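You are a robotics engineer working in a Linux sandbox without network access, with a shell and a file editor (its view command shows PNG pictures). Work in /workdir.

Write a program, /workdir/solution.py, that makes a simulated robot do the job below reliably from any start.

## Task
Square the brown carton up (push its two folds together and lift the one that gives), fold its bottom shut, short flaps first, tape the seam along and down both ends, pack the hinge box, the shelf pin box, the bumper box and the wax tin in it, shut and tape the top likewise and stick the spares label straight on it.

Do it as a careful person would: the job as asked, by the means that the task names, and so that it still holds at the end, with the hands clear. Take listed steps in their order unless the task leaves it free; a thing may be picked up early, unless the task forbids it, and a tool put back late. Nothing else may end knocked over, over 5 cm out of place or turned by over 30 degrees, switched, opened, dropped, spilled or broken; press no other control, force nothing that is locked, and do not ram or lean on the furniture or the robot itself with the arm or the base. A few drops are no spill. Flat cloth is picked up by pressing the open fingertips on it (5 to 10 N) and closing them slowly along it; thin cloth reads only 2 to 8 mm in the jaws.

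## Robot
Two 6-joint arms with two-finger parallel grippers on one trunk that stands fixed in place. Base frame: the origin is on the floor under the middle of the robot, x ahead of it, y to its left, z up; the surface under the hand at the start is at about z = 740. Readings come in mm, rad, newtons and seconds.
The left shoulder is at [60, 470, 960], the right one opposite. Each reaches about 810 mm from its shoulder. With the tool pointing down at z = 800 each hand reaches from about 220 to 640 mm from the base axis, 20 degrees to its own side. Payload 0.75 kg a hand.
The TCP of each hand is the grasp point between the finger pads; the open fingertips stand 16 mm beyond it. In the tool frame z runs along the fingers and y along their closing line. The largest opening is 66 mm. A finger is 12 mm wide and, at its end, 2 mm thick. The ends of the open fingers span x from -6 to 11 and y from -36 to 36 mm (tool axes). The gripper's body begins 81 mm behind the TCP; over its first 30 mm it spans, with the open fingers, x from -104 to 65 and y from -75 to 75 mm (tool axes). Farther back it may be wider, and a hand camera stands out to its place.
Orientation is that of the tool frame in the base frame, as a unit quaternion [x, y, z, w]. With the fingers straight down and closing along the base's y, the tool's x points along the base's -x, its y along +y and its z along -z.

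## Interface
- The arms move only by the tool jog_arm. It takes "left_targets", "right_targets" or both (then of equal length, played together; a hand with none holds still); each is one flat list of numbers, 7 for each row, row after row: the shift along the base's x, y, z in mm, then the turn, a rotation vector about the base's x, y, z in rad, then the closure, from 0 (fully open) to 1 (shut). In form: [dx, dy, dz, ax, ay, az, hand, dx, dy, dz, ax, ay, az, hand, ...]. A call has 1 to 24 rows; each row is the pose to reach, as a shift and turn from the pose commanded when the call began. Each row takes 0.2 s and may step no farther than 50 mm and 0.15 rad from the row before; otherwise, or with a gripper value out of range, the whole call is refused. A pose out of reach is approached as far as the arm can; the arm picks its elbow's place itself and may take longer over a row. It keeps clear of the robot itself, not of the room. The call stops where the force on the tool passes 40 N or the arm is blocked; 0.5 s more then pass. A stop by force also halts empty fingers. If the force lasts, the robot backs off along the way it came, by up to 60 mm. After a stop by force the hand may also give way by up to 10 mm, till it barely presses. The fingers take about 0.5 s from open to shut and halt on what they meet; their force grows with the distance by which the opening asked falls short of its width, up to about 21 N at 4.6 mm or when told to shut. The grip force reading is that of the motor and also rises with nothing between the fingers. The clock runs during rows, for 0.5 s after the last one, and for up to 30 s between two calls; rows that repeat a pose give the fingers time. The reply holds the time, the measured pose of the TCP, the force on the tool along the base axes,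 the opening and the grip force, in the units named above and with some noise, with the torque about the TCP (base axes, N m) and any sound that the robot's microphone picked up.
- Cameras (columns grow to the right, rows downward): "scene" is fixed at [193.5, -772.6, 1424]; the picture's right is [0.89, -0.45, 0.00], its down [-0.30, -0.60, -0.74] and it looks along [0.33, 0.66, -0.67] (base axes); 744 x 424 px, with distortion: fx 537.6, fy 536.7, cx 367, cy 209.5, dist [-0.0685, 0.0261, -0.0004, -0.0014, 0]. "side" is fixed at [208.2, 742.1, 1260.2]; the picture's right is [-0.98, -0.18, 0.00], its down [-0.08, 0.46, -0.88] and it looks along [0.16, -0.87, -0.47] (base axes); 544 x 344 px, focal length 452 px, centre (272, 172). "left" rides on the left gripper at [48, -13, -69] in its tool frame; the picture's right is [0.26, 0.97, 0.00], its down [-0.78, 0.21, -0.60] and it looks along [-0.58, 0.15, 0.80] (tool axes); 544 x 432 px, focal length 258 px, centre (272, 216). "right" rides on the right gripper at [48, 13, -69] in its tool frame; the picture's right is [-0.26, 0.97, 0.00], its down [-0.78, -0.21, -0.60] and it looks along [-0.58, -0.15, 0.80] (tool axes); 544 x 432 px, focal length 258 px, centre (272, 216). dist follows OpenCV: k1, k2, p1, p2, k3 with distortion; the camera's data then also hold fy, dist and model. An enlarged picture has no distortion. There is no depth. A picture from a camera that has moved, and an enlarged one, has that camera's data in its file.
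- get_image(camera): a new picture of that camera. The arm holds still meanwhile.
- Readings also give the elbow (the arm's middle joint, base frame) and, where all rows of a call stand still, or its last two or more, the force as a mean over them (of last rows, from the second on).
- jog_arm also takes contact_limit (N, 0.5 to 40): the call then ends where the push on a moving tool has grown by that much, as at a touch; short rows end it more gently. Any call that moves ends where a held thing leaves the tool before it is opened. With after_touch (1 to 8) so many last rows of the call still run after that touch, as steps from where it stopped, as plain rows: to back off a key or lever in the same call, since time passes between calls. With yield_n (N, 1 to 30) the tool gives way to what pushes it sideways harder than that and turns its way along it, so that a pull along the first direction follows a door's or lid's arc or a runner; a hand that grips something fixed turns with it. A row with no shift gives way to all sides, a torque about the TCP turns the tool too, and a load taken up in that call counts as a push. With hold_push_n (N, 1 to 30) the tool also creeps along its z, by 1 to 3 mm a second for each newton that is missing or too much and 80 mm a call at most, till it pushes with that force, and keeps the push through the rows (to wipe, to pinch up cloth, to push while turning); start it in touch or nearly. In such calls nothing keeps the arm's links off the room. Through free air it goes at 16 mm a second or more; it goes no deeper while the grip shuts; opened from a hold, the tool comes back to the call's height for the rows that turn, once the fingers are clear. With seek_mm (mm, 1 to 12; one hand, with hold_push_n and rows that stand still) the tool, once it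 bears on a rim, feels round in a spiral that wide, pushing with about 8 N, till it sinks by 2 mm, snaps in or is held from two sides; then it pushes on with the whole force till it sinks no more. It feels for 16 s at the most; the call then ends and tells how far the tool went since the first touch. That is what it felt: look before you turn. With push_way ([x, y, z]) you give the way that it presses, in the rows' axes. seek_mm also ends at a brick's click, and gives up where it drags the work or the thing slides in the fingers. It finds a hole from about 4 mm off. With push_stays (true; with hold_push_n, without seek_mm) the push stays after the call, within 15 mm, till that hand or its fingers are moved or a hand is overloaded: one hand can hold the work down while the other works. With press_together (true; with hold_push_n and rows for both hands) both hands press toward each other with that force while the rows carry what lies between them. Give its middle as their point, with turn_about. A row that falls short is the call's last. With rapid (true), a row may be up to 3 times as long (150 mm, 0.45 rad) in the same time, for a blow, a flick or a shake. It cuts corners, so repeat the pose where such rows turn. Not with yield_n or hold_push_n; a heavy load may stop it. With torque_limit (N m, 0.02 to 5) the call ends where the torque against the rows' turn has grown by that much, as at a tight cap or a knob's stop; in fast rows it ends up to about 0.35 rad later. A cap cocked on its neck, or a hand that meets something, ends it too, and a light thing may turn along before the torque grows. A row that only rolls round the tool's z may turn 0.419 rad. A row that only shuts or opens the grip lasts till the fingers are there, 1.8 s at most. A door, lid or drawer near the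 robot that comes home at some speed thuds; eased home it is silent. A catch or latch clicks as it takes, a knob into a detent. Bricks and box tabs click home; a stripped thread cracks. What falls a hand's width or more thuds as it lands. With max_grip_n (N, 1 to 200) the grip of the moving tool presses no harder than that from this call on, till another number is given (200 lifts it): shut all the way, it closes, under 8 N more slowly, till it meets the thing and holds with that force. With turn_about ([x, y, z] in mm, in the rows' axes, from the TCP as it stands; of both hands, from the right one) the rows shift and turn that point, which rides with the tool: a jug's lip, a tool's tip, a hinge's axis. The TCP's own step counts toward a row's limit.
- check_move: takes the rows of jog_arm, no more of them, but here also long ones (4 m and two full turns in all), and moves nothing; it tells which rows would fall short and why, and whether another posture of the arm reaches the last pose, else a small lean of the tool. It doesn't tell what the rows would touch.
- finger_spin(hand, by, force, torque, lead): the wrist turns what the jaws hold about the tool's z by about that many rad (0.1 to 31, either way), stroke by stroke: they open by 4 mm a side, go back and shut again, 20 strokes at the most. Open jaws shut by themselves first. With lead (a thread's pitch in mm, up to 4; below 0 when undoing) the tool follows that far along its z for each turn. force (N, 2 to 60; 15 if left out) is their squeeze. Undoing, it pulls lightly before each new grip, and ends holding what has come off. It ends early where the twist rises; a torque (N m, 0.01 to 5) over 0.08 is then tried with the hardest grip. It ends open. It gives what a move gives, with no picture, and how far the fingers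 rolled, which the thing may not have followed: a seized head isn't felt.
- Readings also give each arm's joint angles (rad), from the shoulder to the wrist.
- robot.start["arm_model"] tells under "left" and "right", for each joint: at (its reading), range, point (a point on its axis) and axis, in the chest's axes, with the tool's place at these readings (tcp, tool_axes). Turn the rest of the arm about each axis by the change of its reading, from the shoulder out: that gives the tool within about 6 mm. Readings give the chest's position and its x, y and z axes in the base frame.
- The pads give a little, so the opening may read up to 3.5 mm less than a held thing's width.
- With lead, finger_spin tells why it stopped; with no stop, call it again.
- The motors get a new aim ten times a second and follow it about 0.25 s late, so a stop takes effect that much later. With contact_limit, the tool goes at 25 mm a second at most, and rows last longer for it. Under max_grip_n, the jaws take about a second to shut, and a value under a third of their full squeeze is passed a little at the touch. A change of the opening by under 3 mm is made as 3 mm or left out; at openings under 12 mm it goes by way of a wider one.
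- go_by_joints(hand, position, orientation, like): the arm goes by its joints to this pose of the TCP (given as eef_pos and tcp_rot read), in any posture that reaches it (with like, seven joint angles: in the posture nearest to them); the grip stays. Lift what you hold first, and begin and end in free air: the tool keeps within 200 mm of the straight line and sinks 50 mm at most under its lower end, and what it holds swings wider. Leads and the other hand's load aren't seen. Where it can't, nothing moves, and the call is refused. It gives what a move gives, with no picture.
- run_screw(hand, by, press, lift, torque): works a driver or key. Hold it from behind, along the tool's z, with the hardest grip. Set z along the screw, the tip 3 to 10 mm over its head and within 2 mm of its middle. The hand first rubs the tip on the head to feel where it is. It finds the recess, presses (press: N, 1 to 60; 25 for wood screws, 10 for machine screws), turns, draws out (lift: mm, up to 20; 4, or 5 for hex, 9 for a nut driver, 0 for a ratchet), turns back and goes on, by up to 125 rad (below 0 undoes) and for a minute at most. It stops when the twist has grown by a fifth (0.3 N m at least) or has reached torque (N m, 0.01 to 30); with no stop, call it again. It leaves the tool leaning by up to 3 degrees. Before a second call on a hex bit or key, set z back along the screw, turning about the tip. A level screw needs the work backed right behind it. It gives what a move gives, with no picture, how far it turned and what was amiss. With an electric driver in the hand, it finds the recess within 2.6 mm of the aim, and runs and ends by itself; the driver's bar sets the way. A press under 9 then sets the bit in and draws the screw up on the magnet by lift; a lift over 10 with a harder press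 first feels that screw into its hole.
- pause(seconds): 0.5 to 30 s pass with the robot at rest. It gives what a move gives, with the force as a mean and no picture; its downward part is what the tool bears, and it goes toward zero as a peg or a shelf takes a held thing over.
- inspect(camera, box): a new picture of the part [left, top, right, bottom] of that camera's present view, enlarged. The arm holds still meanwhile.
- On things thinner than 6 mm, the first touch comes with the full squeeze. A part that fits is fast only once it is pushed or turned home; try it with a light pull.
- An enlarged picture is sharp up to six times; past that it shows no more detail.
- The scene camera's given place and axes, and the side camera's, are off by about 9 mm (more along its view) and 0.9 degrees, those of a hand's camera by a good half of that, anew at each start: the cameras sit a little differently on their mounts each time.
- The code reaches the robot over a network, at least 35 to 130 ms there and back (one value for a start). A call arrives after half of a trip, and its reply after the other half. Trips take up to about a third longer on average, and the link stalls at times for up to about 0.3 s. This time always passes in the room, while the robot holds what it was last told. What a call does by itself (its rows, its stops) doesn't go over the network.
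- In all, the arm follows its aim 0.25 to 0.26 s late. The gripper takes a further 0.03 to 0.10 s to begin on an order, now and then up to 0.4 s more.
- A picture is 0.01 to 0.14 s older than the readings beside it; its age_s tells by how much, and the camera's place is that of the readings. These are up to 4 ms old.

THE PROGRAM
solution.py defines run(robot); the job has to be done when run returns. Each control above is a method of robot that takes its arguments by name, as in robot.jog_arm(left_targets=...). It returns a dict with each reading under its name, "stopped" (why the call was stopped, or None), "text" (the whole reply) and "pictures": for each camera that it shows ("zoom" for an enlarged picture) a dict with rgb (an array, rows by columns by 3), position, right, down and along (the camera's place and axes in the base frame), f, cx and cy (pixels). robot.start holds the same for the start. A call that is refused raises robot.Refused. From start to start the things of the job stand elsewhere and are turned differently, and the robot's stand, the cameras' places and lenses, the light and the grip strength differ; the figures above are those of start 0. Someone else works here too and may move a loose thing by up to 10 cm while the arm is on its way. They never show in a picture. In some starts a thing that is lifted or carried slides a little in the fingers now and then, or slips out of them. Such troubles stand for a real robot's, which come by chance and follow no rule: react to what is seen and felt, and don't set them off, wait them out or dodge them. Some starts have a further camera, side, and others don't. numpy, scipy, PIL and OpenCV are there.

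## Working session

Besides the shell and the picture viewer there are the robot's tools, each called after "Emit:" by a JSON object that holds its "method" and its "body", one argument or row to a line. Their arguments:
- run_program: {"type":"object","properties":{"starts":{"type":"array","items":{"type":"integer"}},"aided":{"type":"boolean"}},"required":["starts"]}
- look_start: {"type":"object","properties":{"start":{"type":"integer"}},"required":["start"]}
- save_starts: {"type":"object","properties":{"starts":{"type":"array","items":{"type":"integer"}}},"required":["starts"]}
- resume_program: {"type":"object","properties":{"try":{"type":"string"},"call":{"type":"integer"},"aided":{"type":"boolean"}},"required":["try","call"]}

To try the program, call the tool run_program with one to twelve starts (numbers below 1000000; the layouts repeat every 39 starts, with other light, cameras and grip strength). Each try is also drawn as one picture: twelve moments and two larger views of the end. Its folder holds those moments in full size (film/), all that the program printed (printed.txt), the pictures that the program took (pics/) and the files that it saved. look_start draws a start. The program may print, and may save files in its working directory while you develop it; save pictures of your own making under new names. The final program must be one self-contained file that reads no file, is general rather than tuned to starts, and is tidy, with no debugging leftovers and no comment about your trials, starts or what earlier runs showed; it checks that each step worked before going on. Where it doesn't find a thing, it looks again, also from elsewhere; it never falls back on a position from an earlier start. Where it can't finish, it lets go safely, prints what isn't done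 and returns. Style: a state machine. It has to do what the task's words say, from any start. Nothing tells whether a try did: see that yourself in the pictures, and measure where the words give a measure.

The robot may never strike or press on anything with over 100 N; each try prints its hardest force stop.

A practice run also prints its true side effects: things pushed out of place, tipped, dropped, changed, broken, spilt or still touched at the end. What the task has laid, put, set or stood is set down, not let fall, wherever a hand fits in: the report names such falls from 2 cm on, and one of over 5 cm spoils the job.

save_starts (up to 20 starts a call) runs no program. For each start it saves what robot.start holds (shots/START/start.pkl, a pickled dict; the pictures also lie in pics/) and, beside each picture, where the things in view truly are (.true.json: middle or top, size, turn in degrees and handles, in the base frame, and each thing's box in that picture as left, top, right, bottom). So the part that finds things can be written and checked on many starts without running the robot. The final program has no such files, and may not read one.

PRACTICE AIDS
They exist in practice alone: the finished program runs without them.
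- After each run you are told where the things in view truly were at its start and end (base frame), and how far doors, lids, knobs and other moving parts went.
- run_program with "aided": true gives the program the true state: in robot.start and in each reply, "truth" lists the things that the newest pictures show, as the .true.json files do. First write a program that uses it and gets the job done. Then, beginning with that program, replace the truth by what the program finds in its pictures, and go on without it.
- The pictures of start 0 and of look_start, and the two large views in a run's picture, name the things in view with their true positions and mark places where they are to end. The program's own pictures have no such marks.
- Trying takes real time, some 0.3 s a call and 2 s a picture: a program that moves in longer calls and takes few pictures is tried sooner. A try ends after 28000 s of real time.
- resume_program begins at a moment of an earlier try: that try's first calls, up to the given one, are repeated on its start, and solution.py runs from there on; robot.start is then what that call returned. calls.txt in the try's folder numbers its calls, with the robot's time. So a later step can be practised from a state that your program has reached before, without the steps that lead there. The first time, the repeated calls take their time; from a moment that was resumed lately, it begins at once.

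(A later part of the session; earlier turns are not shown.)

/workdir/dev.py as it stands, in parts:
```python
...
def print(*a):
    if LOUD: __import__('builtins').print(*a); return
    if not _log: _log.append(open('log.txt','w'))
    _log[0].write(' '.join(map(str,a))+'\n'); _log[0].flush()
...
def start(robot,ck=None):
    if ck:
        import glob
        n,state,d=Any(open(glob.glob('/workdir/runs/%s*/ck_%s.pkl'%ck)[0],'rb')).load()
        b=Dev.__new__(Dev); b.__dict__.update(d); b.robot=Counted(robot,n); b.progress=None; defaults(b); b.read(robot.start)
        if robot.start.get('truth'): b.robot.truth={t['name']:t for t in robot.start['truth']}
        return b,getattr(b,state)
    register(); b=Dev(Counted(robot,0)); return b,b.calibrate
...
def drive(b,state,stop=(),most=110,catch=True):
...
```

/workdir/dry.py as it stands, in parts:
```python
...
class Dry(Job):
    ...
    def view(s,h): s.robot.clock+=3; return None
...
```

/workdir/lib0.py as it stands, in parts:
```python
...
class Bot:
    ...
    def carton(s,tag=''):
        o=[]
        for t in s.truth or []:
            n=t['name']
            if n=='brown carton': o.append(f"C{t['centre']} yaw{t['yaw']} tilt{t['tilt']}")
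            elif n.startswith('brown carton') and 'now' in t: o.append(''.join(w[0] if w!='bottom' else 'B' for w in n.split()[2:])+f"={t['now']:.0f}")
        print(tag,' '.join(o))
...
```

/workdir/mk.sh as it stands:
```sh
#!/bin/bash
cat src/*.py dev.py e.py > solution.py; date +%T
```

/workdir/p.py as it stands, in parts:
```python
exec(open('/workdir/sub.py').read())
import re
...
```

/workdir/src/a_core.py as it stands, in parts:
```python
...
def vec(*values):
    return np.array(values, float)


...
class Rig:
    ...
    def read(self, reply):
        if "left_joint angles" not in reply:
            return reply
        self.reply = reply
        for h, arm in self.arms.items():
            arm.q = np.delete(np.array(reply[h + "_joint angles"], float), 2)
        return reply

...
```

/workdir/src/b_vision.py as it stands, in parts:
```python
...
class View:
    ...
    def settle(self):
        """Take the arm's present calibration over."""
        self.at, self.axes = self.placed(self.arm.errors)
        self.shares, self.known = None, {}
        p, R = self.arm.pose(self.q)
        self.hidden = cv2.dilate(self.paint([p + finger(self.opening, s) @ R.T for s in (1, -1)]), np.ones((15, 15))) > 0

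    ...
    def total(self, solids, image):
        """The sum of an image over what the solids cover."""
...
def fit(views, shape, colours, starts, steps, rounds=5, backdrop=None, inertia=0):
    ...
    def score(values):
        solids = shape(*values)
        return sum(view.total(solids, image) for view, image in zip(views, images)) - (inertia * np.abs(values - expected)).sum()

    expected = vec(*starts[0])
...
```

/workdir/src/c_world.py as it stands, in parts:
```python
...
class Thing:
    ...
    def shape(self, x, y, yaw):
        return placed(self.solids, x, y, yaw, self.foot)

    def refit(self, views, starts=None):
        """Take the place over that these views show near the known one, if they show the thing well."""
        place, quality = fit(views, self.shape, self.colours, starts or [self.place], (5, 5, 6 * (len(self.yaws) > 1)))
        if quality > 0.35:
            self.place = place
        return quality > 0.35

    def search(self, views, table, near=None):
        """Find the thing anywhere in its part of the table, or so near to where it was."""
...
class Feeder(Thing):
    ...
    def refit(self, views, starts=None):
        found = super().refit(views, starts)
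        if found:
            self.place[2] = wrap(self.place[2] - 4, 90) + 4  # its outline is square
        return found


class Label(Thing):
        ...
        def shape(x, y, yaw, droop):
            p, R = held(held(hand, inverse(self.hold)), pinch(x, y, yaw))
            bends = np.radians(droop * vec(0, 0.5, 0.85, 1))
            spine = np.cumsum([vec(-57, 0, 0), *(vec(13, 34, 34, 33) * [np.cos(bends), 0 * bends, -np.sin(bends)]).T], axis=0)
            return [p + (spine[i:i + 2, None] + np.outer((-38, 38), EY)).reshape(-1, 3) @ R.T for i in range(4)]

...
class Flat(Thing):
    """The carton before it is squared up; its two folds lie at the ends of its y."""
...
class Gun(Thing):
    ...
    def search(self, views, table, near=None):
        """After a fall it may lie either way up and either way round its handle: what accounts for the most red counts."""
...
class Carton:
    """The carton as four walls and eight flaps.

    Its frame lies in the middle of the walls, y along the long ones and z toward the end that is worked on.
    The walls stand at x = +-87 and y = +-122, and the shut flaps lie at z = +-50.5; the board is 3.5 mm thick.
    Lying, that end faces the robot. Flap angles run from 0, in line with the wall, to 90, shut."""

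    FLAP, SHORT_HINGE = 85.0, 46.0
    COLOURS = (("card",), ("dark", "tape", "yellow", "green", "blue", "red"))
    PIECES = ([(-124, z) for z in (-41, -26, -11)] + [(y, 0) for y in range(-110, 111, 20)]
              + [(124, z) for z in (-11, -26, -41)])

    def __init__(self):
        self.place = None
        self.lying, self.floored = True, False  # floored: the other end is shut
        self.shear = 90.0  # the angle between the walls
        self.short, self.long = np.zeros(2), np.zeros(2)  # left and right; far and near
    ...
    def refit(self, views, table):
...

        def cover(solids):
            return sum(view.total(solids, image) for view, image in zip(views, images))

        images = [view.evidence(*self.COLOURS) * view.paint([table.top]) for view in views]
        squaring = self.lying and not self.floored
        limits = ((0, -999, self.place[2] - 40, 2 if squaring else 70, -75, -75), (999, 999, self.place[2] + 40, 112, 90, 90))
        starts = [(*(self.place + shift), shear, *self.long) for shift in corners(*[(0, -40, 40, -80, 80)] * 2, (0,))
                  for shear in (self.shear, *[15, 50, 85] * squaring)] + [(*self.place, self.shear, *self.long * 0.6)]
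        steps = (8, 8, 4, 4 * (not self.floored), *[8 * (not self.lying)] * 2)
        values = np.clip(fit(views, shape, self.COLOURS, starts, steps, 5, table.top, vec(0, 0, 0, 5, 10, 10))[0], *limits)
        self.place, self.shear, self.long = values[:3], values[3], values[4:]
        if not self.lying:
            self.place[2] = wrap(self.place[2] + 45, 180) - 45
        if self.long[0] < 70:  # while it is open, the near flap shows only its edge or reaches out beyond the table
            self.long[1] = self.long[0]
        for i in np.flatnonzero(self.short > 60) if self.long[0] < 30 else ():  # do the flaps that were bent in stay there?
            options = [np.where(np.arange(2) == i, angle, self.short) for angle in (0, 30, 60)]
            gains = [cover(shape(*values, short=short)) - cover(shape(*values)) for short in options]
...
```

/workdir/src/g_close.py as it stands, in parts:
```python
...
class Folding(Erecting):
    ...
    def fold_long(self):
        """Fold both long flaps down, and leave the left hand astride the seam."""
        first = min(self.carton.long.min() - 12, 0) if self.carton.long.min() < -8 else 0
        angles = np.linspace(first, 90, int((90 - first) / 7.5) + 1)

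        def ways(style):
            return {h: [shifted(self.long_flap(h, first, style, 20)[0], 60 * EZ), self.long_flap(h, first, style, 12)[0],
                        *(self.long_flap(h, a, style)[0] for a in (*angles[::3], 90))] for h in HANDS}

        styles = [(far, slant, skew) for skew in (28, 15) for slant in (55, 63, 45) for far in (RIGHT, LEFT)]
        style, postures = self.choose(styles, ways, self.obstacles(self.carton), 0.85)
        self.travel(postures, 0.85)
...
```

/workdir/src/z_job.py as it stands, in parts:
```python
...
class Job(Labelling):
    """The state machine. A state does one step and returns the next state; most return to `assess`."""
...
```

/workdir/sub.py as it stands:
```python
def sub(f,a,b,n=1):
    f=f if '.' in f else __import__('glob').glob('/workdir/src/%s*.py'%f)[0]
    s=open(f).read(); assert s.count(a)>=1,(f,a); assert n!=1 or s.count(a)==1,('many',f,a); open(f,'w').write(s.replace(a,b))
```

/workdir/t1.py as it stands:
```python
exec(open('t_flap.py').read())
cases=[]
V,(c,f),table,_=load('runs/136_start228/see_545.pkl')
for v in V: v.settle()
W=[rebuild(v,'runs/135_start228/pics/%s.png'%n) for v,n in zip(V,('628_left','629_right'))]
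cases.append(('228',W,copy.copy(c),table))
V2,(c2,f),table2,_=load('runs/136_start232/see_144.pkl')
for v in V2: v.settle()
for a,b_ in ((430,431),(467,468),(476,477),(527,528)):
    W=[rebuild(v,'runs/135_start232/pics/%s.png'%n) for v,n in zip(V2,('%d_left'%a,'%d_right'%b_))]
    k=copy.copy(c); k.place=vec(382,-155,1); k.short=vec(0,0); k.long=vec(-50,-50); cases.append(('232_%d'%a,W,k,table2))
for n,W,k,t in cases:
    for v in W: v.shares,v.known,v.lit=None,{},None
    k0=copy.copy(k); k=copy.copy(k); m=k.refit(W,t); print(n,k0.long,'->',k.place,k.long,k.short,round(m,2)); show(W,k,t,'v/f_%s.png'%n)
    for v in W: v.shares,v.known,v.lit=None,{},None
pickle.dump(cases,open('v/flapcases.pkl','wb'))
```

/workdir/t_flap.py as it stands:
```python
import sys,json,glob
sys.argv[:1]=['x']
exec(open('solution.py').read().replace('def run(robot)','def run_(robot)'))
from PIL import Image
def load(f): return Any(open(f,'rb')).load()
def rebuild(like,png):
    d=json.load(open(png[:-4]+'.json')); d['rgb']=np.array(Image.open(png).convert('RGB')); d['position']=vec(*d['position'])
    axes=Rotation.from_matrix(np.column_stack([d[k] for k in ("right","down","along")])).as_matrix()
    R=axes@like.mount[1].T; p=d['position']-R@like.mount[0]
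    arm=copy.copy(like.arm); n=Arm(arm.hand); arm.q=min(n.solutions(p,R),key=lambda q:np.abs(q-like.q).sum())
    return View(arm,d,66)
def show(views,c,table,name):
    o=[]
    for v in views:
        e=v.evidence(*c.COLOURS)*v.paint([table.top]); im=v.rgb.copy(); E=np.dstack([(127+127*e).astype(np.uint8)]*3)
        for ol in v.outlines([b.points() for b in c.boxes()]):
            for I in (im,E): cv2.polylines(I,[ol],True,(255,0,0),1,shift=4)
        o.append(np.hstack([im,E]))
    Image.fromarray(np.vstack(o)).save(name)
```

View /workdir/v/a.png

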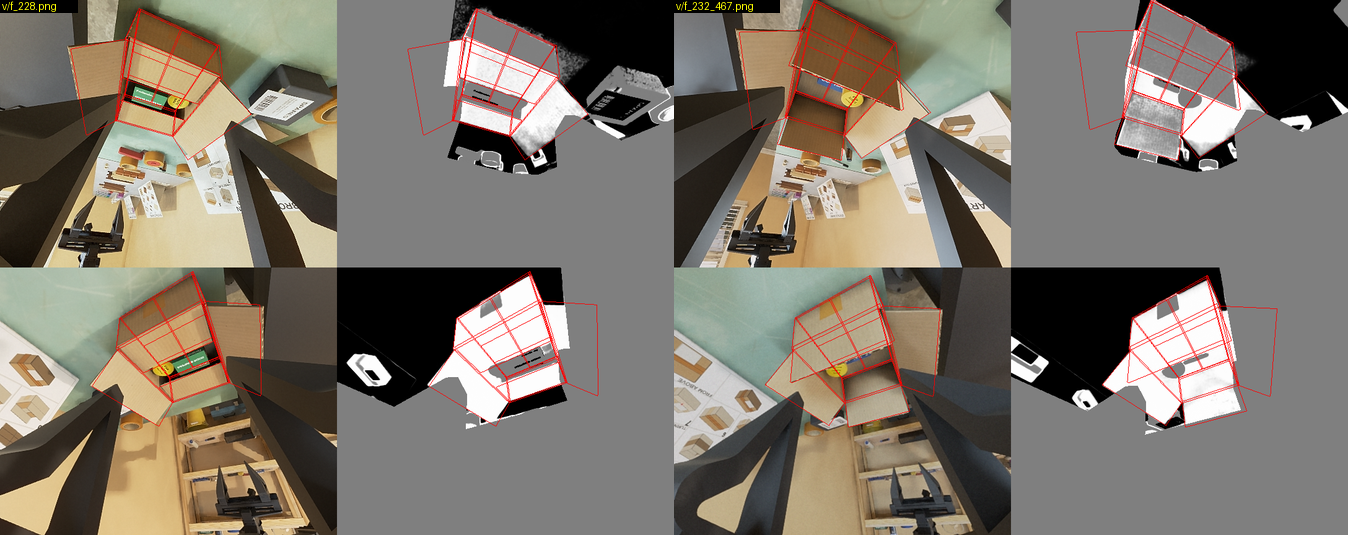

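```bash
cd /workdir && cat src/h_tape.py src/j_label.py
```

```text
# --------------------------------------------------------------------- taping

class Taping(Folding):
    """The states that lay the tape. A strip runs up the right wall and past the middle of the seam."""

    GUN_WAYS = tuple(itertools.product((0, 4, -4, 8, -8), (0, 8, 16, 24)))  # how far the hand is twisted and leans back

    def hold_seam(self):
        """Set the left hand astride the seam."""
        way = [self.on_seam(LEFT, 0, 85, 70), self.on_seam(LEFT, 0, 55, 8), self.on_seam(LEFT, 0, 55)]
        self.travel(self.choose([0], lambda _: {LEFT: way})[1], 0)
        self.place({LEFT: way[1]}, 3)
        self.move({LEFT: way[2:]}, 4, {LEFT: [ZERO, -18 * EZ]})
        return self.check_seam

    def gun_swings(self, place, hold, back):
        """The hand's way as the gun is tipped up on its nose at a place. A hand that leans back has less far to reach."""
        nose, way = held(self.gun.pose(place), (Gun.NOSE, np.eye(3))), []
        pivot = hold[:3] + self.gun.hand(hold)[1] @ Gun.PIVOT
        about = rz(180 * self.gun.upturned)
        for swing, rise in np.linspace((back, 0), (hold[3], min(hold[3] - back, 73)), 5):
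            tipped = held(nose, (-ry(rise) @ Gun.NOSE, ry(rise)))
            way.append(held(held(tipped, self.gun.hand((*pivot, swing))), (-about @ Gun.PIVOT, about)))
        return way

    def check_seam(self):
        self.see_carton([RIGHT])
        if self.carton.long.min() < 82:
            raise Failure("the long flaps are not held down")
        return self.fetch_gun

    def fetch_gun(self):
        """Take the gun by its handle. Gripped lightly, its nose stays down as it is lifted, so it swings in the jaws.

        An upturned gun is drawn up by the handle's end till it hangs, and can then be laid down on its other side."""
        gun, arm = self.gun, self.arms[RIGHT]
        hold = Gun.HANGING if gun.upturned else Gun.HOLD

        def way(option):
            twist, back = option
            poses = self.gun_swings(gun.place, hold + (0, 0, 0, 1), back)
            poses = [shifted(poses[0], 150 * EZ), shifted(poses[0], 50 * EZ), *poses, shifted(poses[-1], 60 * EZ)]
            return [(p, rz(twist) @ R) for p, R in poses]

        if gun.astray and all(self.rate(RIGHT, way(option), self.obstacles(gun), 0.1)[0] < 0 for option in self.GUN_WAYS):
            return self.tow_gun
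        for _ in range(3):
            option, postures = self.choose(self.GUN_WAYS, lambda option: {RIGHT: way(option)}, self.obstacles(gun), 0.1)
            self.travel(postures, 0.1)
            if self.confirm(gun, self.view(RIGHT)):
                break
        else:
            raise Failure("the tape gun does not stay in its place")
        self.reach(RIGHT, gun, lambda: way(option))
        *swing, up = way(option)[3:]
        self.grip({RIGHT: 1}, max_grip_n=11)
        if not self.has_gun():
            self.lost = gun
            raise Failure("the tape gun is not in the grip")
        if gun.home is None or not gun.astray and np.linalg.norm((gun.place - gun.home)[:2]) > 30:
            gun.home = gun.place
        gun.place, gun.hold, arm.load = None, hold, 2 * EZ
        gun.overturn(False)
        self.move({RIGHT: swing}, 18)
        self.grip({RIGHT: 1}, max_grip_n=200)
        arm.load = 3 * EZ
        self.move({RIGHT: [up]}, 18)
        return self.return_gun if gun.astray else self.lay_tape

    def tow_gun(self):
        """Slide the gun under the fingertips toward its home, as the hand cannot take it where it has fallen."""
        gun = self.gun
        hub, goal = (gun.shape(*place)[1].mean(0) for place in (gun.place, gun.home))
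        move = (goal - hub) * min(1, 140 / np.linalg.norm(goal - hub))

        def way(option):
            touch = tip_at(hub, lean(rz(option[1]) @ EX, option[0]), 3.5)
            return {RIGHT: [shifted(touch, 70 * EZ), touch, shifted(touch, move), shifted(touch, move + 40 * EZ)]}

        option, postures = self.choose(itertools.product((0, 12, 24), range(-180, 180, 45)), way, self.obstacles(gun), 1)
        _, touch, there, _ = way(option)[RIGHT]
        self.travel(postures, 1)
        self.place({RIGHT: shifted(touch, 8 * EZ)})
        self.slide(RIGHT, touch, there, 9)
        self.lost, gun.place = gun, gun.place + move
        return self.seek

    def has_gun(self):
        return 16 < self.opening(RIGHT) < 27

    def check_gun(self):
        """Bring up to date how the gun sits in the jaws."""
        if not self.has_gun():
            raise Failure("the tape gun has left the grip")
        if self.gun.hold[3] < Gun.HANGING[3]:
            self.gun.refit_hold(self.view(RIGHT))
        p, R = self.gun.hand()
        self.arms[RIGHT].carried = (np.vstack([box.points(35) for box in self.gun.bulk[1:]]) - p) @ R

    def roller_at(self, y, z, slant=None, swing=0):
        """The hand's pose with the roller at y and so high over the flaps; at the wall the gun lies as level as the table allows."""
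        roller = self.carton.point(0, y, 52.5 + z)
        if slant is None:
            slant = min(78, 60.2 + np.degrees(np.arcsin(np.clip((roller[2] - TABLE - 57) / 120, -1, 1))))
        R = self.carton.pose()[1] @ rx(slant) @ np.column_stack([-EZ, -EY, -EX])
        return held((roller - R @ Gun.ROLLER, R), self.gun.hand(self.gun.hold + vec(0, 0, 0, swing)))

    def press_on(self, pieces, spot_of, way, forces):
        """Press the roller on one piece after another until tape is heard to come off; returns how often it was.

        The tries vary in force, in place and in the gun's angle, and the one that worked last comes first.
        Between them the roller is eased, as rolling under load drags the carton along."""
        tries, rips = list(zip(forces, itertools.cycle((0, 6)), (0, 0, 0, -3, 3, 0, -5, 5))), 0
        for piece in pieces:
            for force, shift, swing in tries:
                spot = spot_of(*Carton.PIECES[piece], shift, swing)
                self.move({RIGHT: [shifted(spot, -3 * way), spot, spot]}, 4, {RIGHT: np.outer((0, 0, 0.6, 1), force * way)})
                if self.heard("rip"):
                    tries.sort(key=lambda other: other != (force, shift, swing))
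                    rips += 1
                    break
        return rips

    def lay_tape(self):
        carton, at, toward = self.carton, self.roller_at, self.carton.pose()[1][:, 1]
        bare = {i: piece for i, piece in enumerate(Carton.PIECES[:10]) if not self.tape[i]}
        wall, seam = {i: z for i, (_, z) in bare.items() if z}, {i: y for i, (y, z) in bare.items() if not z}
        self.check_gun()
        way = [at(-215, 30, 45), at(-175, -42), at(-136, -42), at(-136, -10), at(-112, 28, 15), at(14, 13, 15)]
        self.travel(self.choose([0], lambda _: {RIGHT: way}, [TRUNK])[1])
        astray = (self.on_seam(LEFT, 0, 55)[0] - self.pose(LEFT)[0]) * EX
        self.move({LEFT: [shifted(self.arms[LEFT].aim, astray / 2 - 2 * EZ)]}, 2, {LEFT: -24 * EZ})
        if wall:
            self.check_gun()
            self.move({RIGHT: [at(-175, min(wall.values()))]}, 20)
            self.place({RIGHT: at(-146, min(wall.values()))})
            rips = self.press_on(wall, lambda _, z, shift, swing: at(-136, z - 2 + shift, None, swing), toward,
                                 (4.5, 4.5, 6, 6, 6, 7.5, 7.5, 7.5))
            carton.credit[list(wall)] += 0.35 + 0.7 * rips / len(wall)  # on a wall in the shade, the sound tells more than the look
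            carton.place[:2] += toward[:2] * np.clip((self.pose(RIGHT)[0] - self.arms[RIGHT].aim[0]) @ toward - 1, 0, 20)
            self.move({RIGHT: [at(-152, max(wall.values()) + 5), at(-150, 0), at(-140, 30, 45)]}, 15)
        if seam:
            self.move({RIGHT: [at(min(seam.values()), 30, 15)]}, 15)
            self.check_gun()
            self.place({RIGHT: at(min(seam.values()) - 2, 21, 15)}, step=5)
            self.press_on(seam, lambda y, _, shift, swing: at(y - 2 + shift, 13, 15, swing), -EZ, (6, 7, 9, 9, 9, 13, 11, 11))
            carton.credit[list(seam)] += 0.35
            self.move({RIGHT: [shifted(self.pose(RIGHT), 30 * EZ), at(-20, 140, 15)]}, 22)
        self.move({RIGHT: [at(-200, 100, 15)]}, 25)
        return self.return_gun

    def return_gun(self):
        """Set the gun's nose down, and lay it over on its side where it was."""
        gun, arm = self.gun, self.arms[RIGHT]
        self.check_gun()

        def way(option):
            twist, back = option
            poses = self.gun_swings(gun.home + vec(0, 0, twist), gun.hold, back)[::-1]
            return {RIGHT: [shifted(poses[0], 70 * EZ), *poses]}

        option, postures = self.choose(self.GUN_WAYS, way, [TRUNK])
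        self.travel(postures)
        self.check_gun()
        self.move({RIGHT: way(option)[RIGHT][1:]}, 15, free=False)
        gun.place, gun.hold = gun.home + vec(0, 0, option[0]), None
        arm.unload()
        self.move({RIGHT: [arm.aim]}, free=False)
        self.grip({RIGHT: 0.2})
        self.move({RIGHT: [shifted(arm.aim, 150 * EZ)]})
        gun.astray = True
        self.confirm(gun, self.view(RIGHT))
        gun.astray = np.linalg.norm((gun.place - gun.home)[:2]) > 28 or abs(wrap(gun.place[2] - gun.home[2], 360)) > 20
        self.withdraw(LEFT)
        return self.assess


# ------------------------------------------------------------------- labelling

class Labelling(Packing):
    """The states that stick the label on a long flap, with its long side along the seam."""

    SPOTS = (50, 30, 70, 10, 90)  # how far past the middle of the flap the label's far end may lie

    def label_laid(self, spot, angle=0, up=0):
        """The label's pose on the carton, tipped up on its far end."""
        sense = 1 if self.carton.across else -1
        end = held(self.carton.pose(), (vec(-43, sense * spot, 52.5 + up), rz(90 * sense)))
        return held(end, (ry(angle) @ vec(-57, 0, 0), ry(angle)))

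    def laying(self, hold, spot):
        """The left hand's way down with the label, which droops, so that its far end touches first, and off it.

        The jaws are pitched so far that the lower finger clears the carton."""
        tip, axes = hold[0] + hold[1] @ vec(3.5, 0, 16), self.label_laid(spot)[1] @ ry(18 / max(hold[1][0, 2], 0.7)) @ hold[1]
        down = [tip_at(held(self.label_laid(spot, angle, up), (tip, axes))[0], axes, 3.5)
                for angle, up in ((36, 60), (36, 18), (36, 3), (25, 3), (12, 3), (0, 3))]
        back = -unit(axes[:, 2] * (1, 1, 0))
        return [*down, shifted(down[-1], 30 * back + 6 * EZ), shifted(down[-1], 120 * back + 80 * EZ)]

    def hover(self):
        """Hold the label over the first spot that the hand reaches well; returns the rest of the way."""
        ways = {spot: self.laying(self.label.hold, spot) for spot in self.SPOTS}
        marks = {spot: self.rate(LEFT, way, [TRUNK], start=self.arms[LEFT].q)[0] for spot, way in ways.items()}
        self.label.spot = max(ways, key=lambda spot: min(marks[spot], 0.8))
        self.place({LEFT: ways[self.label.spot][0]})
        return ways[self.label.spot][1:]

    def fetch_label(self):
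        """Pinch the label by the end that stands out, and peel it off the feeder. A carton that is in the way is turned first."""
        label, feeder = self.label, self.feeder
        self.make_way(LEFT)
        views = self.look(feeder.pose()[0] + 75 * EZ, 230, {LEFT: itertools.product((150, 120, 180), (30, 40, 50))})
        if not feeder.refit(views):
            self.find(feeder)
            return self.fetch_label
        expected = feeder.place + rz(feeder.place[2]) @ vec(-26, 0, 0)
        if not label.refit(views, [expected]) or np.abs(label.place - expected).max() > 15:
            raise Failure("the label is not on its feeder")

        def hold(skew, flip, slant=90):
            """A hand that comes from the side takes the label by its corner. Once shut, the jaws lie in its plane."""
            side = np.sin(np.radians(-skew))
            return tip_at(vec(-44 - 3 * side, 24 * side, -1), lean(rz(skew) @ -EX, slant) @ rz(90 * flip), 3.5)

        def way(option):
            p, R = held(shifted(label.pose(), Label.HEIGHT * EZ), hold(*option))
            back, behind = label.pose()[1] @ -EX, -unit(R[:, 2] * (1, 1, 0))
            shifts = (45 * behind + 70 * EZ, 38 * behind + 6 * EZ, ZERO, 13 * back + 25 * EZ, 33 * back + 70 * EZ,
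                      30 * back + 30 * behind + 130 * EZ)
            return {LEFT: [(p + shift, R) for shift in shifts] + self.laying(hold(*option[:2]), 90 if self.carton.across else 10)[:2]}

        def can_lay(option):
            return any(self.rate(LEFT, self.laying(hold(*option[:2]), spot), [TRUNK])[0] > 0.4 for spot in self.SPOTS)

        options = filter(can_lay, itertools.product(range(-30 * self.carton.across, -76, -15), (1, -1), (72, 66)))
        try:
            option, postures = self.choose(options, way, [*self.obstacles(feeder), feeder.boxes()[0]], 0.55,
                                           -0.1 if self.carton.across else 0.5)
        except Failure:
            if self.carton.across:
                raise
            return self.spin
        _, before, grasp, *away, high, _ = way(option)[LEFT]
        self.travel(postures, 0.55)
        self.place({LEFT: before})
        self.place({LEFT: grasp}, 1.5, step=15)
        if apart(self.pose(LEFT), grasp)[0] > 6:
            self.move({LEFT: [before]}, 15)
            raise Failure("the fingers do not get round the label")
        self.grip({LEFT: 1})
        label.hold = hold(*option[:2])
        self.move({LEFT: away[:1]}, 6)
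        self.move({LEFT: away[1:]}, 12)
        self.move({LEFT: [high]}, 25)
        return self.stick_label

    def stick_label(self):
        """Lay the label down from its far end, let go of it, and dab it on."""
        label = self.label

        def dab(x, tilt, up=0):
            p, R = self.label_laid(label.spot)
            return tip_at(p + R @ vec(x, 0, up), lean(R[:, 0], tilt))

        def press(x):
            self.move({RIGHT: [dab(x, tilt, 9), dab(x, tilt), dab(x, tilt)]}, 7, {RIGHT: np.outer((0, 0, -2, -6), EZ)})

        self.hover()
        views = self.look(self.label_laid(label.spot, 36, 60)[0], 260, {RIGHT: itertools.product((-90, -110, -70), (30, 38, 46))})
        if not label.refit_hold(views, self.pose(LEFT)):
            label.hold = None
            raise Failure("the label is not in the grip")
        above, *down, off, away = self.hover()
        self.place({LEFT: above})
        tilt, postures = self.choose((30, 20, 10, 0), lambda tilt: {RIGHT: [shifted(dab(42, tilt, 110), -88 * EY), dab(42, tilt, 9), dab(-48, tilt)]},
                                     self.obstacles(self.carton))
        self.travel(postures, 0.3)
        self.move({LEFT: down}, 6, free=False)
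        self.place({RIGHT: dab(42, tilt, 15)})
        press(42)
        press(15)
        self.arms[LEFT].grip = 0.85
        self.move({LEFT: [shifted(down[-1], 3 * EZ), shifted(down[-1], 4 * EZ), off]}, 5, free=False)
        label.hold, label.stuck = None, True
        self.move({LEFT: [away]})
        for x in (-10, -30, -48):
            self.move({RIGHT: [shifted(self.arms[RIGHT].aim, 9 * EZ)]}, 9, free=False)
            press(x)
        self.move({RIGHT: [dab(-48, tilt, 30), shifted(dab(-48, tilt, 110), -140 * EY)]})
        return self.assess

    def label_skew(self):
        """How far the label on the carton is turned from the seam."""
        label, (p, R) = self.label, self.label_laid(self.label.spot)
        label.foot = p[2] - Label.HEIGHT
        if not label.refit(self.look(p, 280, {RIGHT: itertools.product((-90, -120), (20, 30))}), [(*p[:2], heading(R[:, 0]))]):
            raise Failure("the label does not show on the carton")
        return wrap(label.place[2] - heading(R[:, 0]), 180)
```

```bash
cd /workdir && python3 - <<'E'
exec(open('/workdir/sub.py').read())
sub('c_','''COLOURS = (("card",), ("dark", "tape",''','''COLOURS = (("card",), ("dark", "white", "tape",''')
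sub('c_',"""                  for shear in (self.shear, *[15, 50, 85] * squaring)] + [(*self.place, self.shear, *self.long * 0.6)]
""","""                  for shear in (self.shear, *[15, 50, 85] * squaring)]
        starts += [(*self.place, self.shear, angle, angle) for angle in (-45, 0, 50) if not self.lying]
""")
sub('b_',"""        solids = shape(*values)
        return sum(view.total(solids, image) for view, image in zip(views, images)) - (inertia * np.abs(values - expected)).sum()
""","""        solids, drift = shape(*values), np.minimum(np.abs(values - expected), 70)
        return sum(view.total(solids, image) for view, image in zip(views, images)) - (inertia * drift).sum()
""")
sub('g_',"""        first = min(self.carton.long.min() - 12, 0) if self.carton.long.min() < -8 else 0
""","""        first = min(self.carton.long.min() - 12, -56) if self.carton.floored or self.carton.long.min() < -8 else 0
""")
E
./mk.sh; python3 t1.py; python3 t_see.py new2; cat > t3.py <<'E'
exec(open('t_flap.py').read())
np.set_printoptions(precision=0)
R=pickle.load(open('v/see_new2.pkl','rb'))
for r in R:
    if r[1] in('up','flared') and (abs(r[4])>4 or r[9] or r[1]=='up' and abs(r[5])>5 or r[1]=='flared' and not -56<r[5]<-36): print(r[0],r[1],vec(*r[2:8]),round(r[8],2),r[9])
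n=0
for r in R:
    if r[1] not in('up','flared') or abs(r[4])>4: continue
    V,(c,fo),t,s=load(r[0])
    if c.short.min()<80: continue
    for v in V: v.settle()
    o=[]
    for W in (V,V[-1:]):
        k=copy.copy(c); k.long=vec(90,90); k.refit(W,t); o+=[k.long[0]]
    print(r[1],round(r[5]),vec(*o),end=' | ')
E
python3 t3.py
```

```text
02:01:54
228 [-39.4 -39.4] -> [ 355.5 -157.5    3.2] [-42.9 -42.9] [90. 90.] 0.94
232_430 [-50. -50.] -> [ 382.  -155.5    1. ] [-45. -45.] [0. 0.] 0.93
232_467 [-50. -50.] -> [ 381.5 -155.5    1. ] [-45.5 -45.5] [0. 0.] 0.93
232_476 [-50. -50.] -> [ 382.  -156.     1.2] [-44.5 -44.5] [0. 0.] 0.93
232_527 [-50. -50.] -> [ 382. -155.    1.] [-46. -46.] [0. 0.] 0.93
lying 72 xy [ 3.08  7.53 10.13 13.83] yaw [0.29 0.7  0.87 1.53] 
   long [0. 0. 0. 0. 0. 0. 0.] [0. 0. 0. 0. 0. 0. 0.] 
   mark [0.79 0.84 0.86 0.92 0.95 0.96 0.97] short changed 0.0
up 62 xy [ 3.61  7.58 30.72 62.1 ] yaw [ 0.3   1.53 31.87 63.8 ] 
   long [-31.   -21.77  -3.     0.     0.5    1.     2.5 ] [-31.   -21.77  -3.     0.     0.5    1.     2.5 ] 
   mark [0.65 0.84 0.9  0.94 0.96 0.96 0.97] short changed 3.0
flared 135 xy [ 2.92  6.99 11.18 62.39] yaw [ 0.3   0.85  4.25 44.6 ] 
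   long [-51.5  -50.   -48.36 -43.   -40.   -35.42  -4.5 ] [-51.5  -50.   -48.36 -43.   -40.   -35.42  -4.5 ] 
   mark [0.53 0.89 0.91 0.93 0.95 0.95 0.96] short changed 2.0
shut 299 xy [ 3.81  7.83 10.61 13.04] yaw [0.3  0.76 1.4  3.8 ] 
   long [83.11 88.   89.11 90.   90.   90.   90.  ] [87. 90. 90. 90. 90. 90. 90.] 
   mark [0.85 0.86 0.89 0.94 0.96 0.98 0.98] short changed 0.0
runs/119_start64/see_173.pkl up [ 1. -8. -2. -0. -0. nan] 0.91 True
runs/136_start232/see_157.pkl up [ -5.  36.  64. -26. -26.  nan] 0.65 True
runs/136_start232/see_172.pkl up [-60.  16. -40. -31. -31.  nan] 0.83 True
runs/136_start232/see_198.pkl flared [-58.  23. -45. -30. -30.  nan] 0.89 False
runs/136_start232/see_227.pkl flared [  0.  -8. -10.  -8.  -8.  nan] 0.53 True
runs/136_start232/see_245.pkl flared [  0.  -4. -10.  -4.  -4.  nan] 0.53 TrueTraceback (most recent call last):
  File "/workdir/t3.py", line 15, in <module>
    print(r[1],round(r[5]),vec(*o),end=' | ')
    ~~~~~^^^^^^^^^^^^^^^^^^^^^^^^^^^^^^^^^^^^
TypeError: print() got an unexpected keyword argument 'end'
```

```bash
cd /workdir && sed -i "s/print(r\[1\],round(r\[5\]),vec(\*o),end=' | ')/sys.stdout.write('%s %d %s | '%(r[1],round(r[5]),vec(*o)))/" t3.py && python3 t3.py | tail -n +7; python3 - <<'E'
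import pickle,numpy as np
np.set_printoptions(precision=1,suppress=True)
A,B,C=[{r[0]:r for r in pickle.load(open('/workdir/v/see_%s.pkl'%t,'rb'))} for t in('old','new','new2')]
print()
for f,r in C.items():
    if r[1]=='shut' and (r[5]<87.5 or abs(r[4])>1.6): print(f,*[np.array(D[f][2:7]) for D in(A,B,C)])
for kind in('lying','up','flared','shut'):
    for D in (A,B,C):
        X=np.array([r[2:5] for r in D.values() if r[1]==kind and '136_start232' not in r[0]]); print(kind,X.mean(0),X.std(0))
E
```

```text
flared -47 [-46. -48.] | up 0 [-1. -2.] | flared -41 [-42. -42.] | flared -43 [-43. -44.] | flared -46 [-48. -46.] | up -3 [-3. -4.] | flared -41 [-41. -45.] | flared -40 [-42. -44.] | up -1 [-1. -1.] | up 0 [-1.  0.] | flared -50 [-50. -44.] | flared -52 [-46. -42.] | flared -50 [-47. -40.] | up -1 [-1. -1.] | up 0 [ 0. -4.] | up -5 [-6. -2.] | flared -40 [-43. -40.] | up 0 [ 0. -3.] | flared -42 [-40. -48.] | flared -44 [-42. -42.] | up 0 [ -0. -56.] | up 0 [-0. -2.] | flared -42 [-40. -44.] | up 1 [ 1. -1.] | up -2 [-2. -0.] | flared -45 [-40. -45.] | flared -40 [-42. -46.] | up -3 [-3. -4.] | up 1 [1. 0.] | flared -44 [-44. -43.] | up 0 [-1. -0.] | up 0 [0. 0.] | flared -41 [-44. -43.] | up 0 [ 0. -1.] | up -4 [-5. -4.] | up -1 [-44. -54.] | flared -50 [-48. -53.] | up -2 [-4.  0.] | flared -42 [-43. -47.] | flared -45 [-46. -42.] | flared -42 [-44. -41.] | up 0 [ 0. -1.] | up 0 [-48. -56.] | flared -49 [-49. -47.] | up -4 [-4. -6.] | up 0 [-0. -1.] | flared -42 [-46. -46.] | 
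runs/117_start48/see_138.pkl [ 4.5  4.   0.5 90.  90. ] [ 5.5  3.5  0.2 90.  90. ] [ 1.5  3.5  2.2 90.  90. ]
runs/117_start83/see_558.pkl [-0.5  0.  -0.1 89.1 90. ] [ 1.   0.   0.4 89.1 90. ] [ 1.   0.   0.4 84.  90. ]
runs/117_start83/see_575.pkl [ 0.  -2.   0.4 89.1 90. ] [ 0.  -2.   0.4 88.1 90. ] [ 0.  -1.5 -0.3 85.5 90. ]
runs/117_start83/see_591.pkl [ 0.  -1.  -0.3 89.1 90. ] [ 1.  -1.5  0.5 89.1 90. ] [ 0.5 -1.  -0.5 83.1 90. ]
runs/117_start83/see_752.pkl [ 0.  -1.   0.2 88.1 90. ] [ 1.  -1.   0.2 88.6 90. ] [ 0.5 -1.5  0.2 83.6 90. ]
runs/117_start83/see_784.pkl [-0.5  0.   0.4 88.1 90. ] [ 0.  -1.   0.2 87.4 90. ] [ 0.  -2.   0.4 83.6 90. ]
runs/117_start84/see_161.pkl [-2.  2.  2. 90. 90.] [-2.  2.  2. 90. 90.] [-2.  2.  2. 90. 90.]
runs/119_start96/see_190.pkl [-4.  0. -1. 90. 90.] [-2.   0.  -1.8 90.  90. ] [ 0.   0.  -3.8 90.  90. ]
lying [ 0.9  1.4 -0.1] [3.5 2.6 0.5]
lying [ 1.1  1.3 -0.2] [3.3 2.6 0.4]
lying [ 1.2  1.3 -0.1] [3.3 2.6 0.4]
up [1.2 0.9 0.1] [3.3 2.7 0.7]
up [1.3 0.8 0. ] [3.2 2.6 0.7]
up [1.2 0.8 0.1] [3.4 2.6 0.8]
flared [ 1.   0.9 -0.1] [3.5 2.  0.6]
flared [ 1.6  0.9 -0.1] [3.4 2.1 0.5]
flared [ 1.7  0.9 -0.1] [3.3 2.1 0.5]
shut [ 1.3  1.4 -0. ] [3.7 2.5 0.6]
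shut [1.6 1.3 0. ] [3.6 2.5 0.5]
shut [1.7 1.3 0. ] [3.6 2.5 0.5]
```

```bash
cd /workdir && python3 - <<'E'
exec(open('/workdir/sub.py').read())
sub('c_','''COLOURS = (("card",), ("dark", "white", "tape",''','''COLOURS = (("card",), ("dark", "tape",''')
E
./mk.sh; python3 t1.py; python3 t_see.py new3; ls t_*.py; sed -n '/^class Flat/,/^class Gun/p' src/c_world.py; sed -n '/def survey/,/def see_rest/p' src/e_prepare.py
```

```text
02:06:05
228 [-39.4 -39.4] -> [ 354.5 -158.5    3.8] [-40.4 -40.4] [90. 90.] 0.93
232_430 [-50. -50.] -> [ 382.  -155.5    1. ] [-44. -44.] [0. 0.] 0.92
232_467 [-50. -50.] -> [ 381.5 -156.     1. ] [-44. -44.] [0. 0.] 0.92
232_476 [-50. -50.] -> [ 382.  -156.     1.2] [-44.5 -44.5] [0. 0.] 0.92
232_527 [-50. -50.] -> [ 382. -155.    1.] [-46. -46.] [0. 0.] 0.92
lying 72 xy [ 3.18  7.53 10.13 12.5 ] yaw [0.29 0.7  1.02 1.53] 
   long [0. 0. 0. 0. 0. 0. 0.] [0. 0. 0. 0. 0. 0. 0.] 
   mark [0.82 0.87 0.88 0.92 0.95 0.96 0.97] short changed 0.0
up 62 xy [ 3.61  7.6  28.74 59.24] yaw [ 0.27  1.57 31.93 62.55] 
   long [-29.5  -20.99  -2.     0.     1.     1.5    3.  ] [-29.5  -20.99  -2.     0.     1.     1.5    3.  ] 
   mark [0.61 0.83 0.91 0.94 0.96 0.97 0.97] short changed 3.0
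flared 135 xy [ 2.69  6.58 10.06 66.31] yaw [ 0.35  0.88  4.08 50.1 ] 
   long [-57.5  -53.6  -48.   -43.5  -40.   -35.62  -5.  ] [-57.5  -53.6  -48.   -43.5  -40.   -35.62  -5.  ] 
   mark [0.48 0.88 0.91 0.93 0.95 0.95 0.96] short changed 2.0
shut 299 xy [ 3.62  7.63 10.29 13.04] yaw [0.3  0.8  1.15 2.  ] 
   long [88.   88.52 89.18 90.   90.   90.   90.  ] [88. 90. 90. 90. 90. 90. 90.] 
   mark [0.86 0.87 0.9  0.94 0.97 0.98 0.98] short changed 0.0
t_all.py
t_fetch.py
t_flap.py
t_glare.py
t_see.py
t_stand.py
t_stand2.py
class Flat(Thing):
    """The carton before it is squared up; its two folds lie at the ends of its y."""

    def __init__(self):
        wedge = np.vstack([corners((-135, 135), (204,), (0, 7)), corners((-135, 135), (35, -204), (3, 13.5))])
        super().__init__("flat carton", [wedge], (("card",), ("dark",)), [Box.spanning((-137, 137), (-206, 206), (0, 14))],
                         range(-54, 55, 6), ((260, 660), (-520, 60)))


class Gun(Thing):
    def survey(self):
        self.table = Table(self.views)
        overviews = [self.views[i] for i in (0, 9, -10, -1)]
        things = [self.flat, self.feeder, self.gun, *self.goods]
        for thing in things:
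            if not (thing.search(overviews, self.table) or thing.search(self.views, self.table)):
                self.find(thing)
        level(self.arms.values(), self.points, [self.flat, self.feeder, *self.goods])
        for view in self.views:
            view.settle()
        self.table = Table(self.views)
        for thing in things:
            thing.refit(overviews)
        self.views = []
        return self.lay_out

    def find(self, thing):
        """Look for a thing about where it was last, and then all over the table, from one place after another."""
        if thing.place is not None:
            target = thing.pose()[0]
            for h, tilts in itertools.product(HANDS if target[1] > -100 else HANDS[::-1], ((15, 25, 35), (40, 50))):
                azimuth = heading(self.arms[h].shoulder - target)
                self.make_way(h)
                with suppress(Failure):
                    views = self.look(target, 340, {h: [(azimuth + a, tilt) for tilt in tilts for a in (0, 35, -35)]})
                    if thing.search(views, self.table, near=280):
                        return
        for i in (0, 9, 5, 6):
            views = []
            for h in HANDS:
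                self.make_way(h)
                with suppress(Failure):
                    self.travel({h: vec(*self.SURVEY[h][i])}, 0)
                    views.append(self.view(h))
            if views and any(thing.search(part, self.table) for part in (views, views[:1], views[1:])):
                return
        raise Failure(f"the {thing.name} is not to be found")

    def see_rest(self, thing):
```

```bash
cd /workdir && cat > t4.py <<'E'
exec(open('t_flap.py').read())
import re
num=lambda f:int(re.findall(r'(\d+)(?:_left|_right)?\.\w+$',f)[0]); E=[]
for d in [d for r in (117,119,123,125,136) for d in sorted(glob.glob('runs/%d_start*'%r))]:
    try:
        n,state,D=load(min(glob.glob(d+'/ck_*.pkl'),key=num)); V=load(min(glob.glob(d+'/see_*.pkl'),key=num))[0]
    except Exception: continue
    like={v.arm.hand:v for v in V}
    P=[f for f in sorted(glob.glob(d+'/pics/*.png'),key=lambda f:int(f.split('/')[-1].split('_')[0])) if not f.split('/')[-1].startswith('000')][:20]
    W=[]
    for f,i in zip([P[i] for i in (0,9,10,19)],(0,9,0,9)):
        h='left' if 'left' in f else 'right'; l=copy.copy(like[h]); l.q=vec(*Job.SURVEY[h][i]); W.append(rebuild(l,f))
    flat=Flat(); ok=flat.search(W,D['table']); flat.refit(W); E.append(flat.place-D['flat'].place)
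    if not ok or abs(E[-1]).max()>1.5: print(d,ok,E[-1])
np.set_printoptions(precision=2); print(len(E),np.mean(E,0),np.std(E,0))
E
python3 t4.py
```

```text
runs/123_start74 True [1.8 0.3 1.1]
runs/123_start99 True [-0.6  1.6  0. ]
42 [-0.27  0.02  0.04] [0.45 0.59 0.2 ]
```

```bash
cd /workdir && grep -n "pause\|stop" runs/135_start224/calls.txt | head; ls runs/135_start224/pics/*.png | sed 's/.*\///' | sort -n | tr '\n' ' ' | cut -c1-1300
```

```text
111:111 237.5 s pause
125:125 276.1 s pause
144:144 325.8 s pause
160:160 366.6 s pause
176:176 407.3 s pause
194:194 456.2 s pause
213:213 506.3 s pause
285:285 668.9 s pause
481:481 1040.7 s pause
605:605 1257.9 s pause
000_left.png 000_right.png 000_scene.png 000_side.png 004_left.png 006_left.png 009_left.png 013_left.png 016_left.png 018_left.png 021_left.png 023_left.png 026_left.png 030_left.png 034_right.png 038_right.png 040_right.png 043_right.png 045_right.png 048_right.png 050_right.png 053_right.png 055_right.png 059_right.png 063_left.png 066_left.png 080_left.png 083_left.png 087_left.png 101_left.png 103_left.png 104_right.png 122_left.png 123_right.png 140_left.png 141_right.png 157_left.png 158_right.png 161_left.png 179_left.png 180_right.png 197_left.png 198_right.png 215_left.png 216_right.png 219_left.png 235_left.png 236_right.png 239_left.png 255_left.png 256_right.png 269_left.png 270_right.png 282_left.png 283_right.png 295_left.png 296_right.png 309_left.png 310_right.png 322_left.png 323_right.png 332_left.png 333_right.png 348_right.png 351_right.png 354_right.png 364_right.png 367_right.png 379_right.png 397_right.png 399_right.png 405_right.png 410_left.png 411_right.png 418_left.png 419_right.png 427_left.png 428_right.png 434_left.png 435_right.png 441_right.png 444_right.png 447_right.png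 457_right.png 460_right.png 470_right.png 480_right.png 482_right.png 487_right.png 492_left.png 493_right.png 510_left.png 511_right.png 526_left.png 527_right.png 536_left.png 
```

View /workdir/runs/135_start224/film.png

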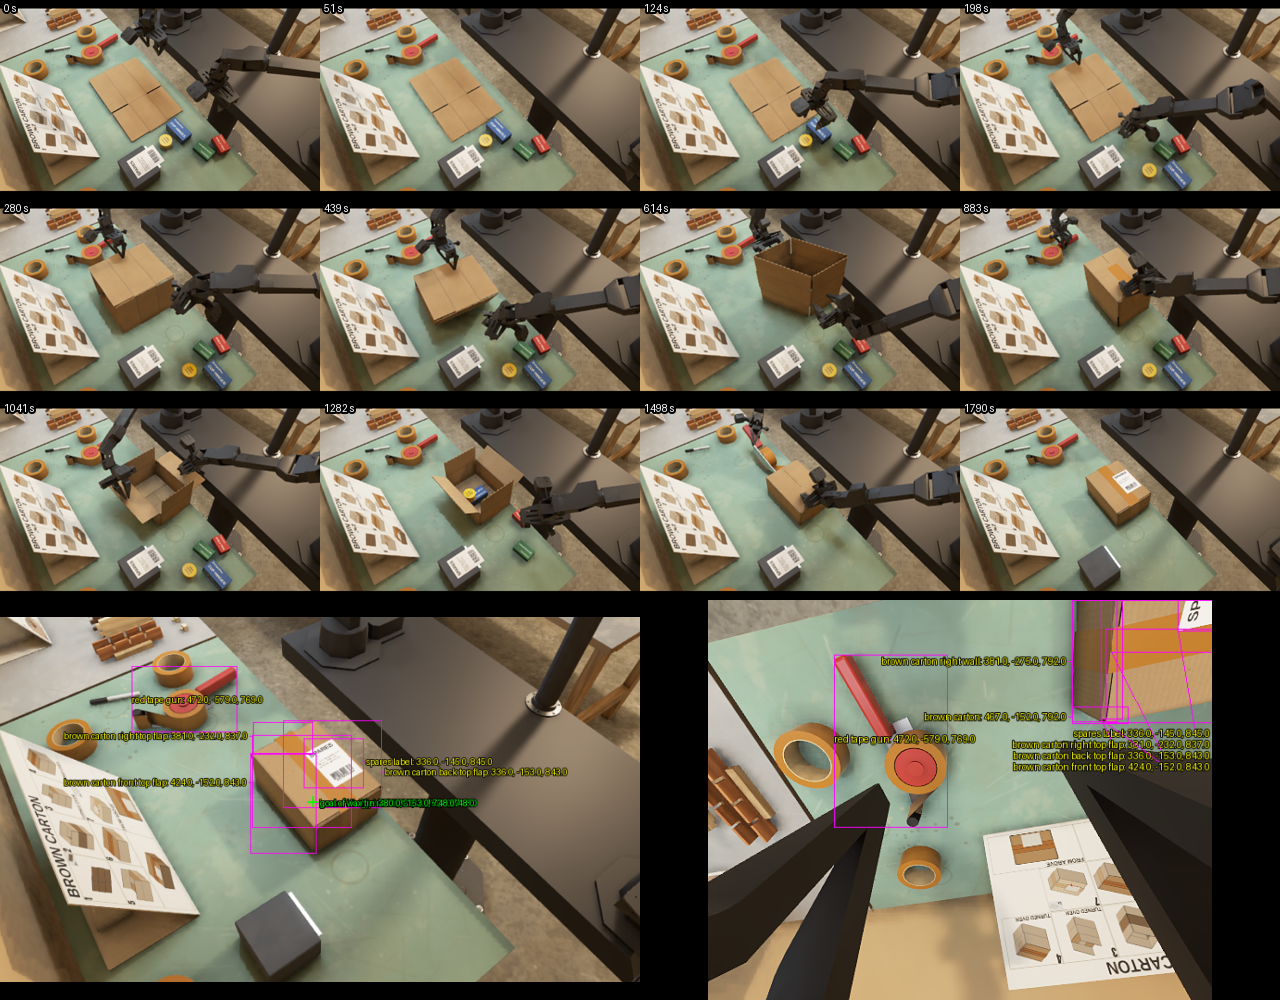

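```bash
cd /workdir && cat > e.py <<'E'
def run(robot):
    b,s=start(robot)
    drive(b,s,stop=('fold_long',),most=40)
    print('END failures',dict(+b.failures))
E
./mk.sh
```

```text
02:10:39
```

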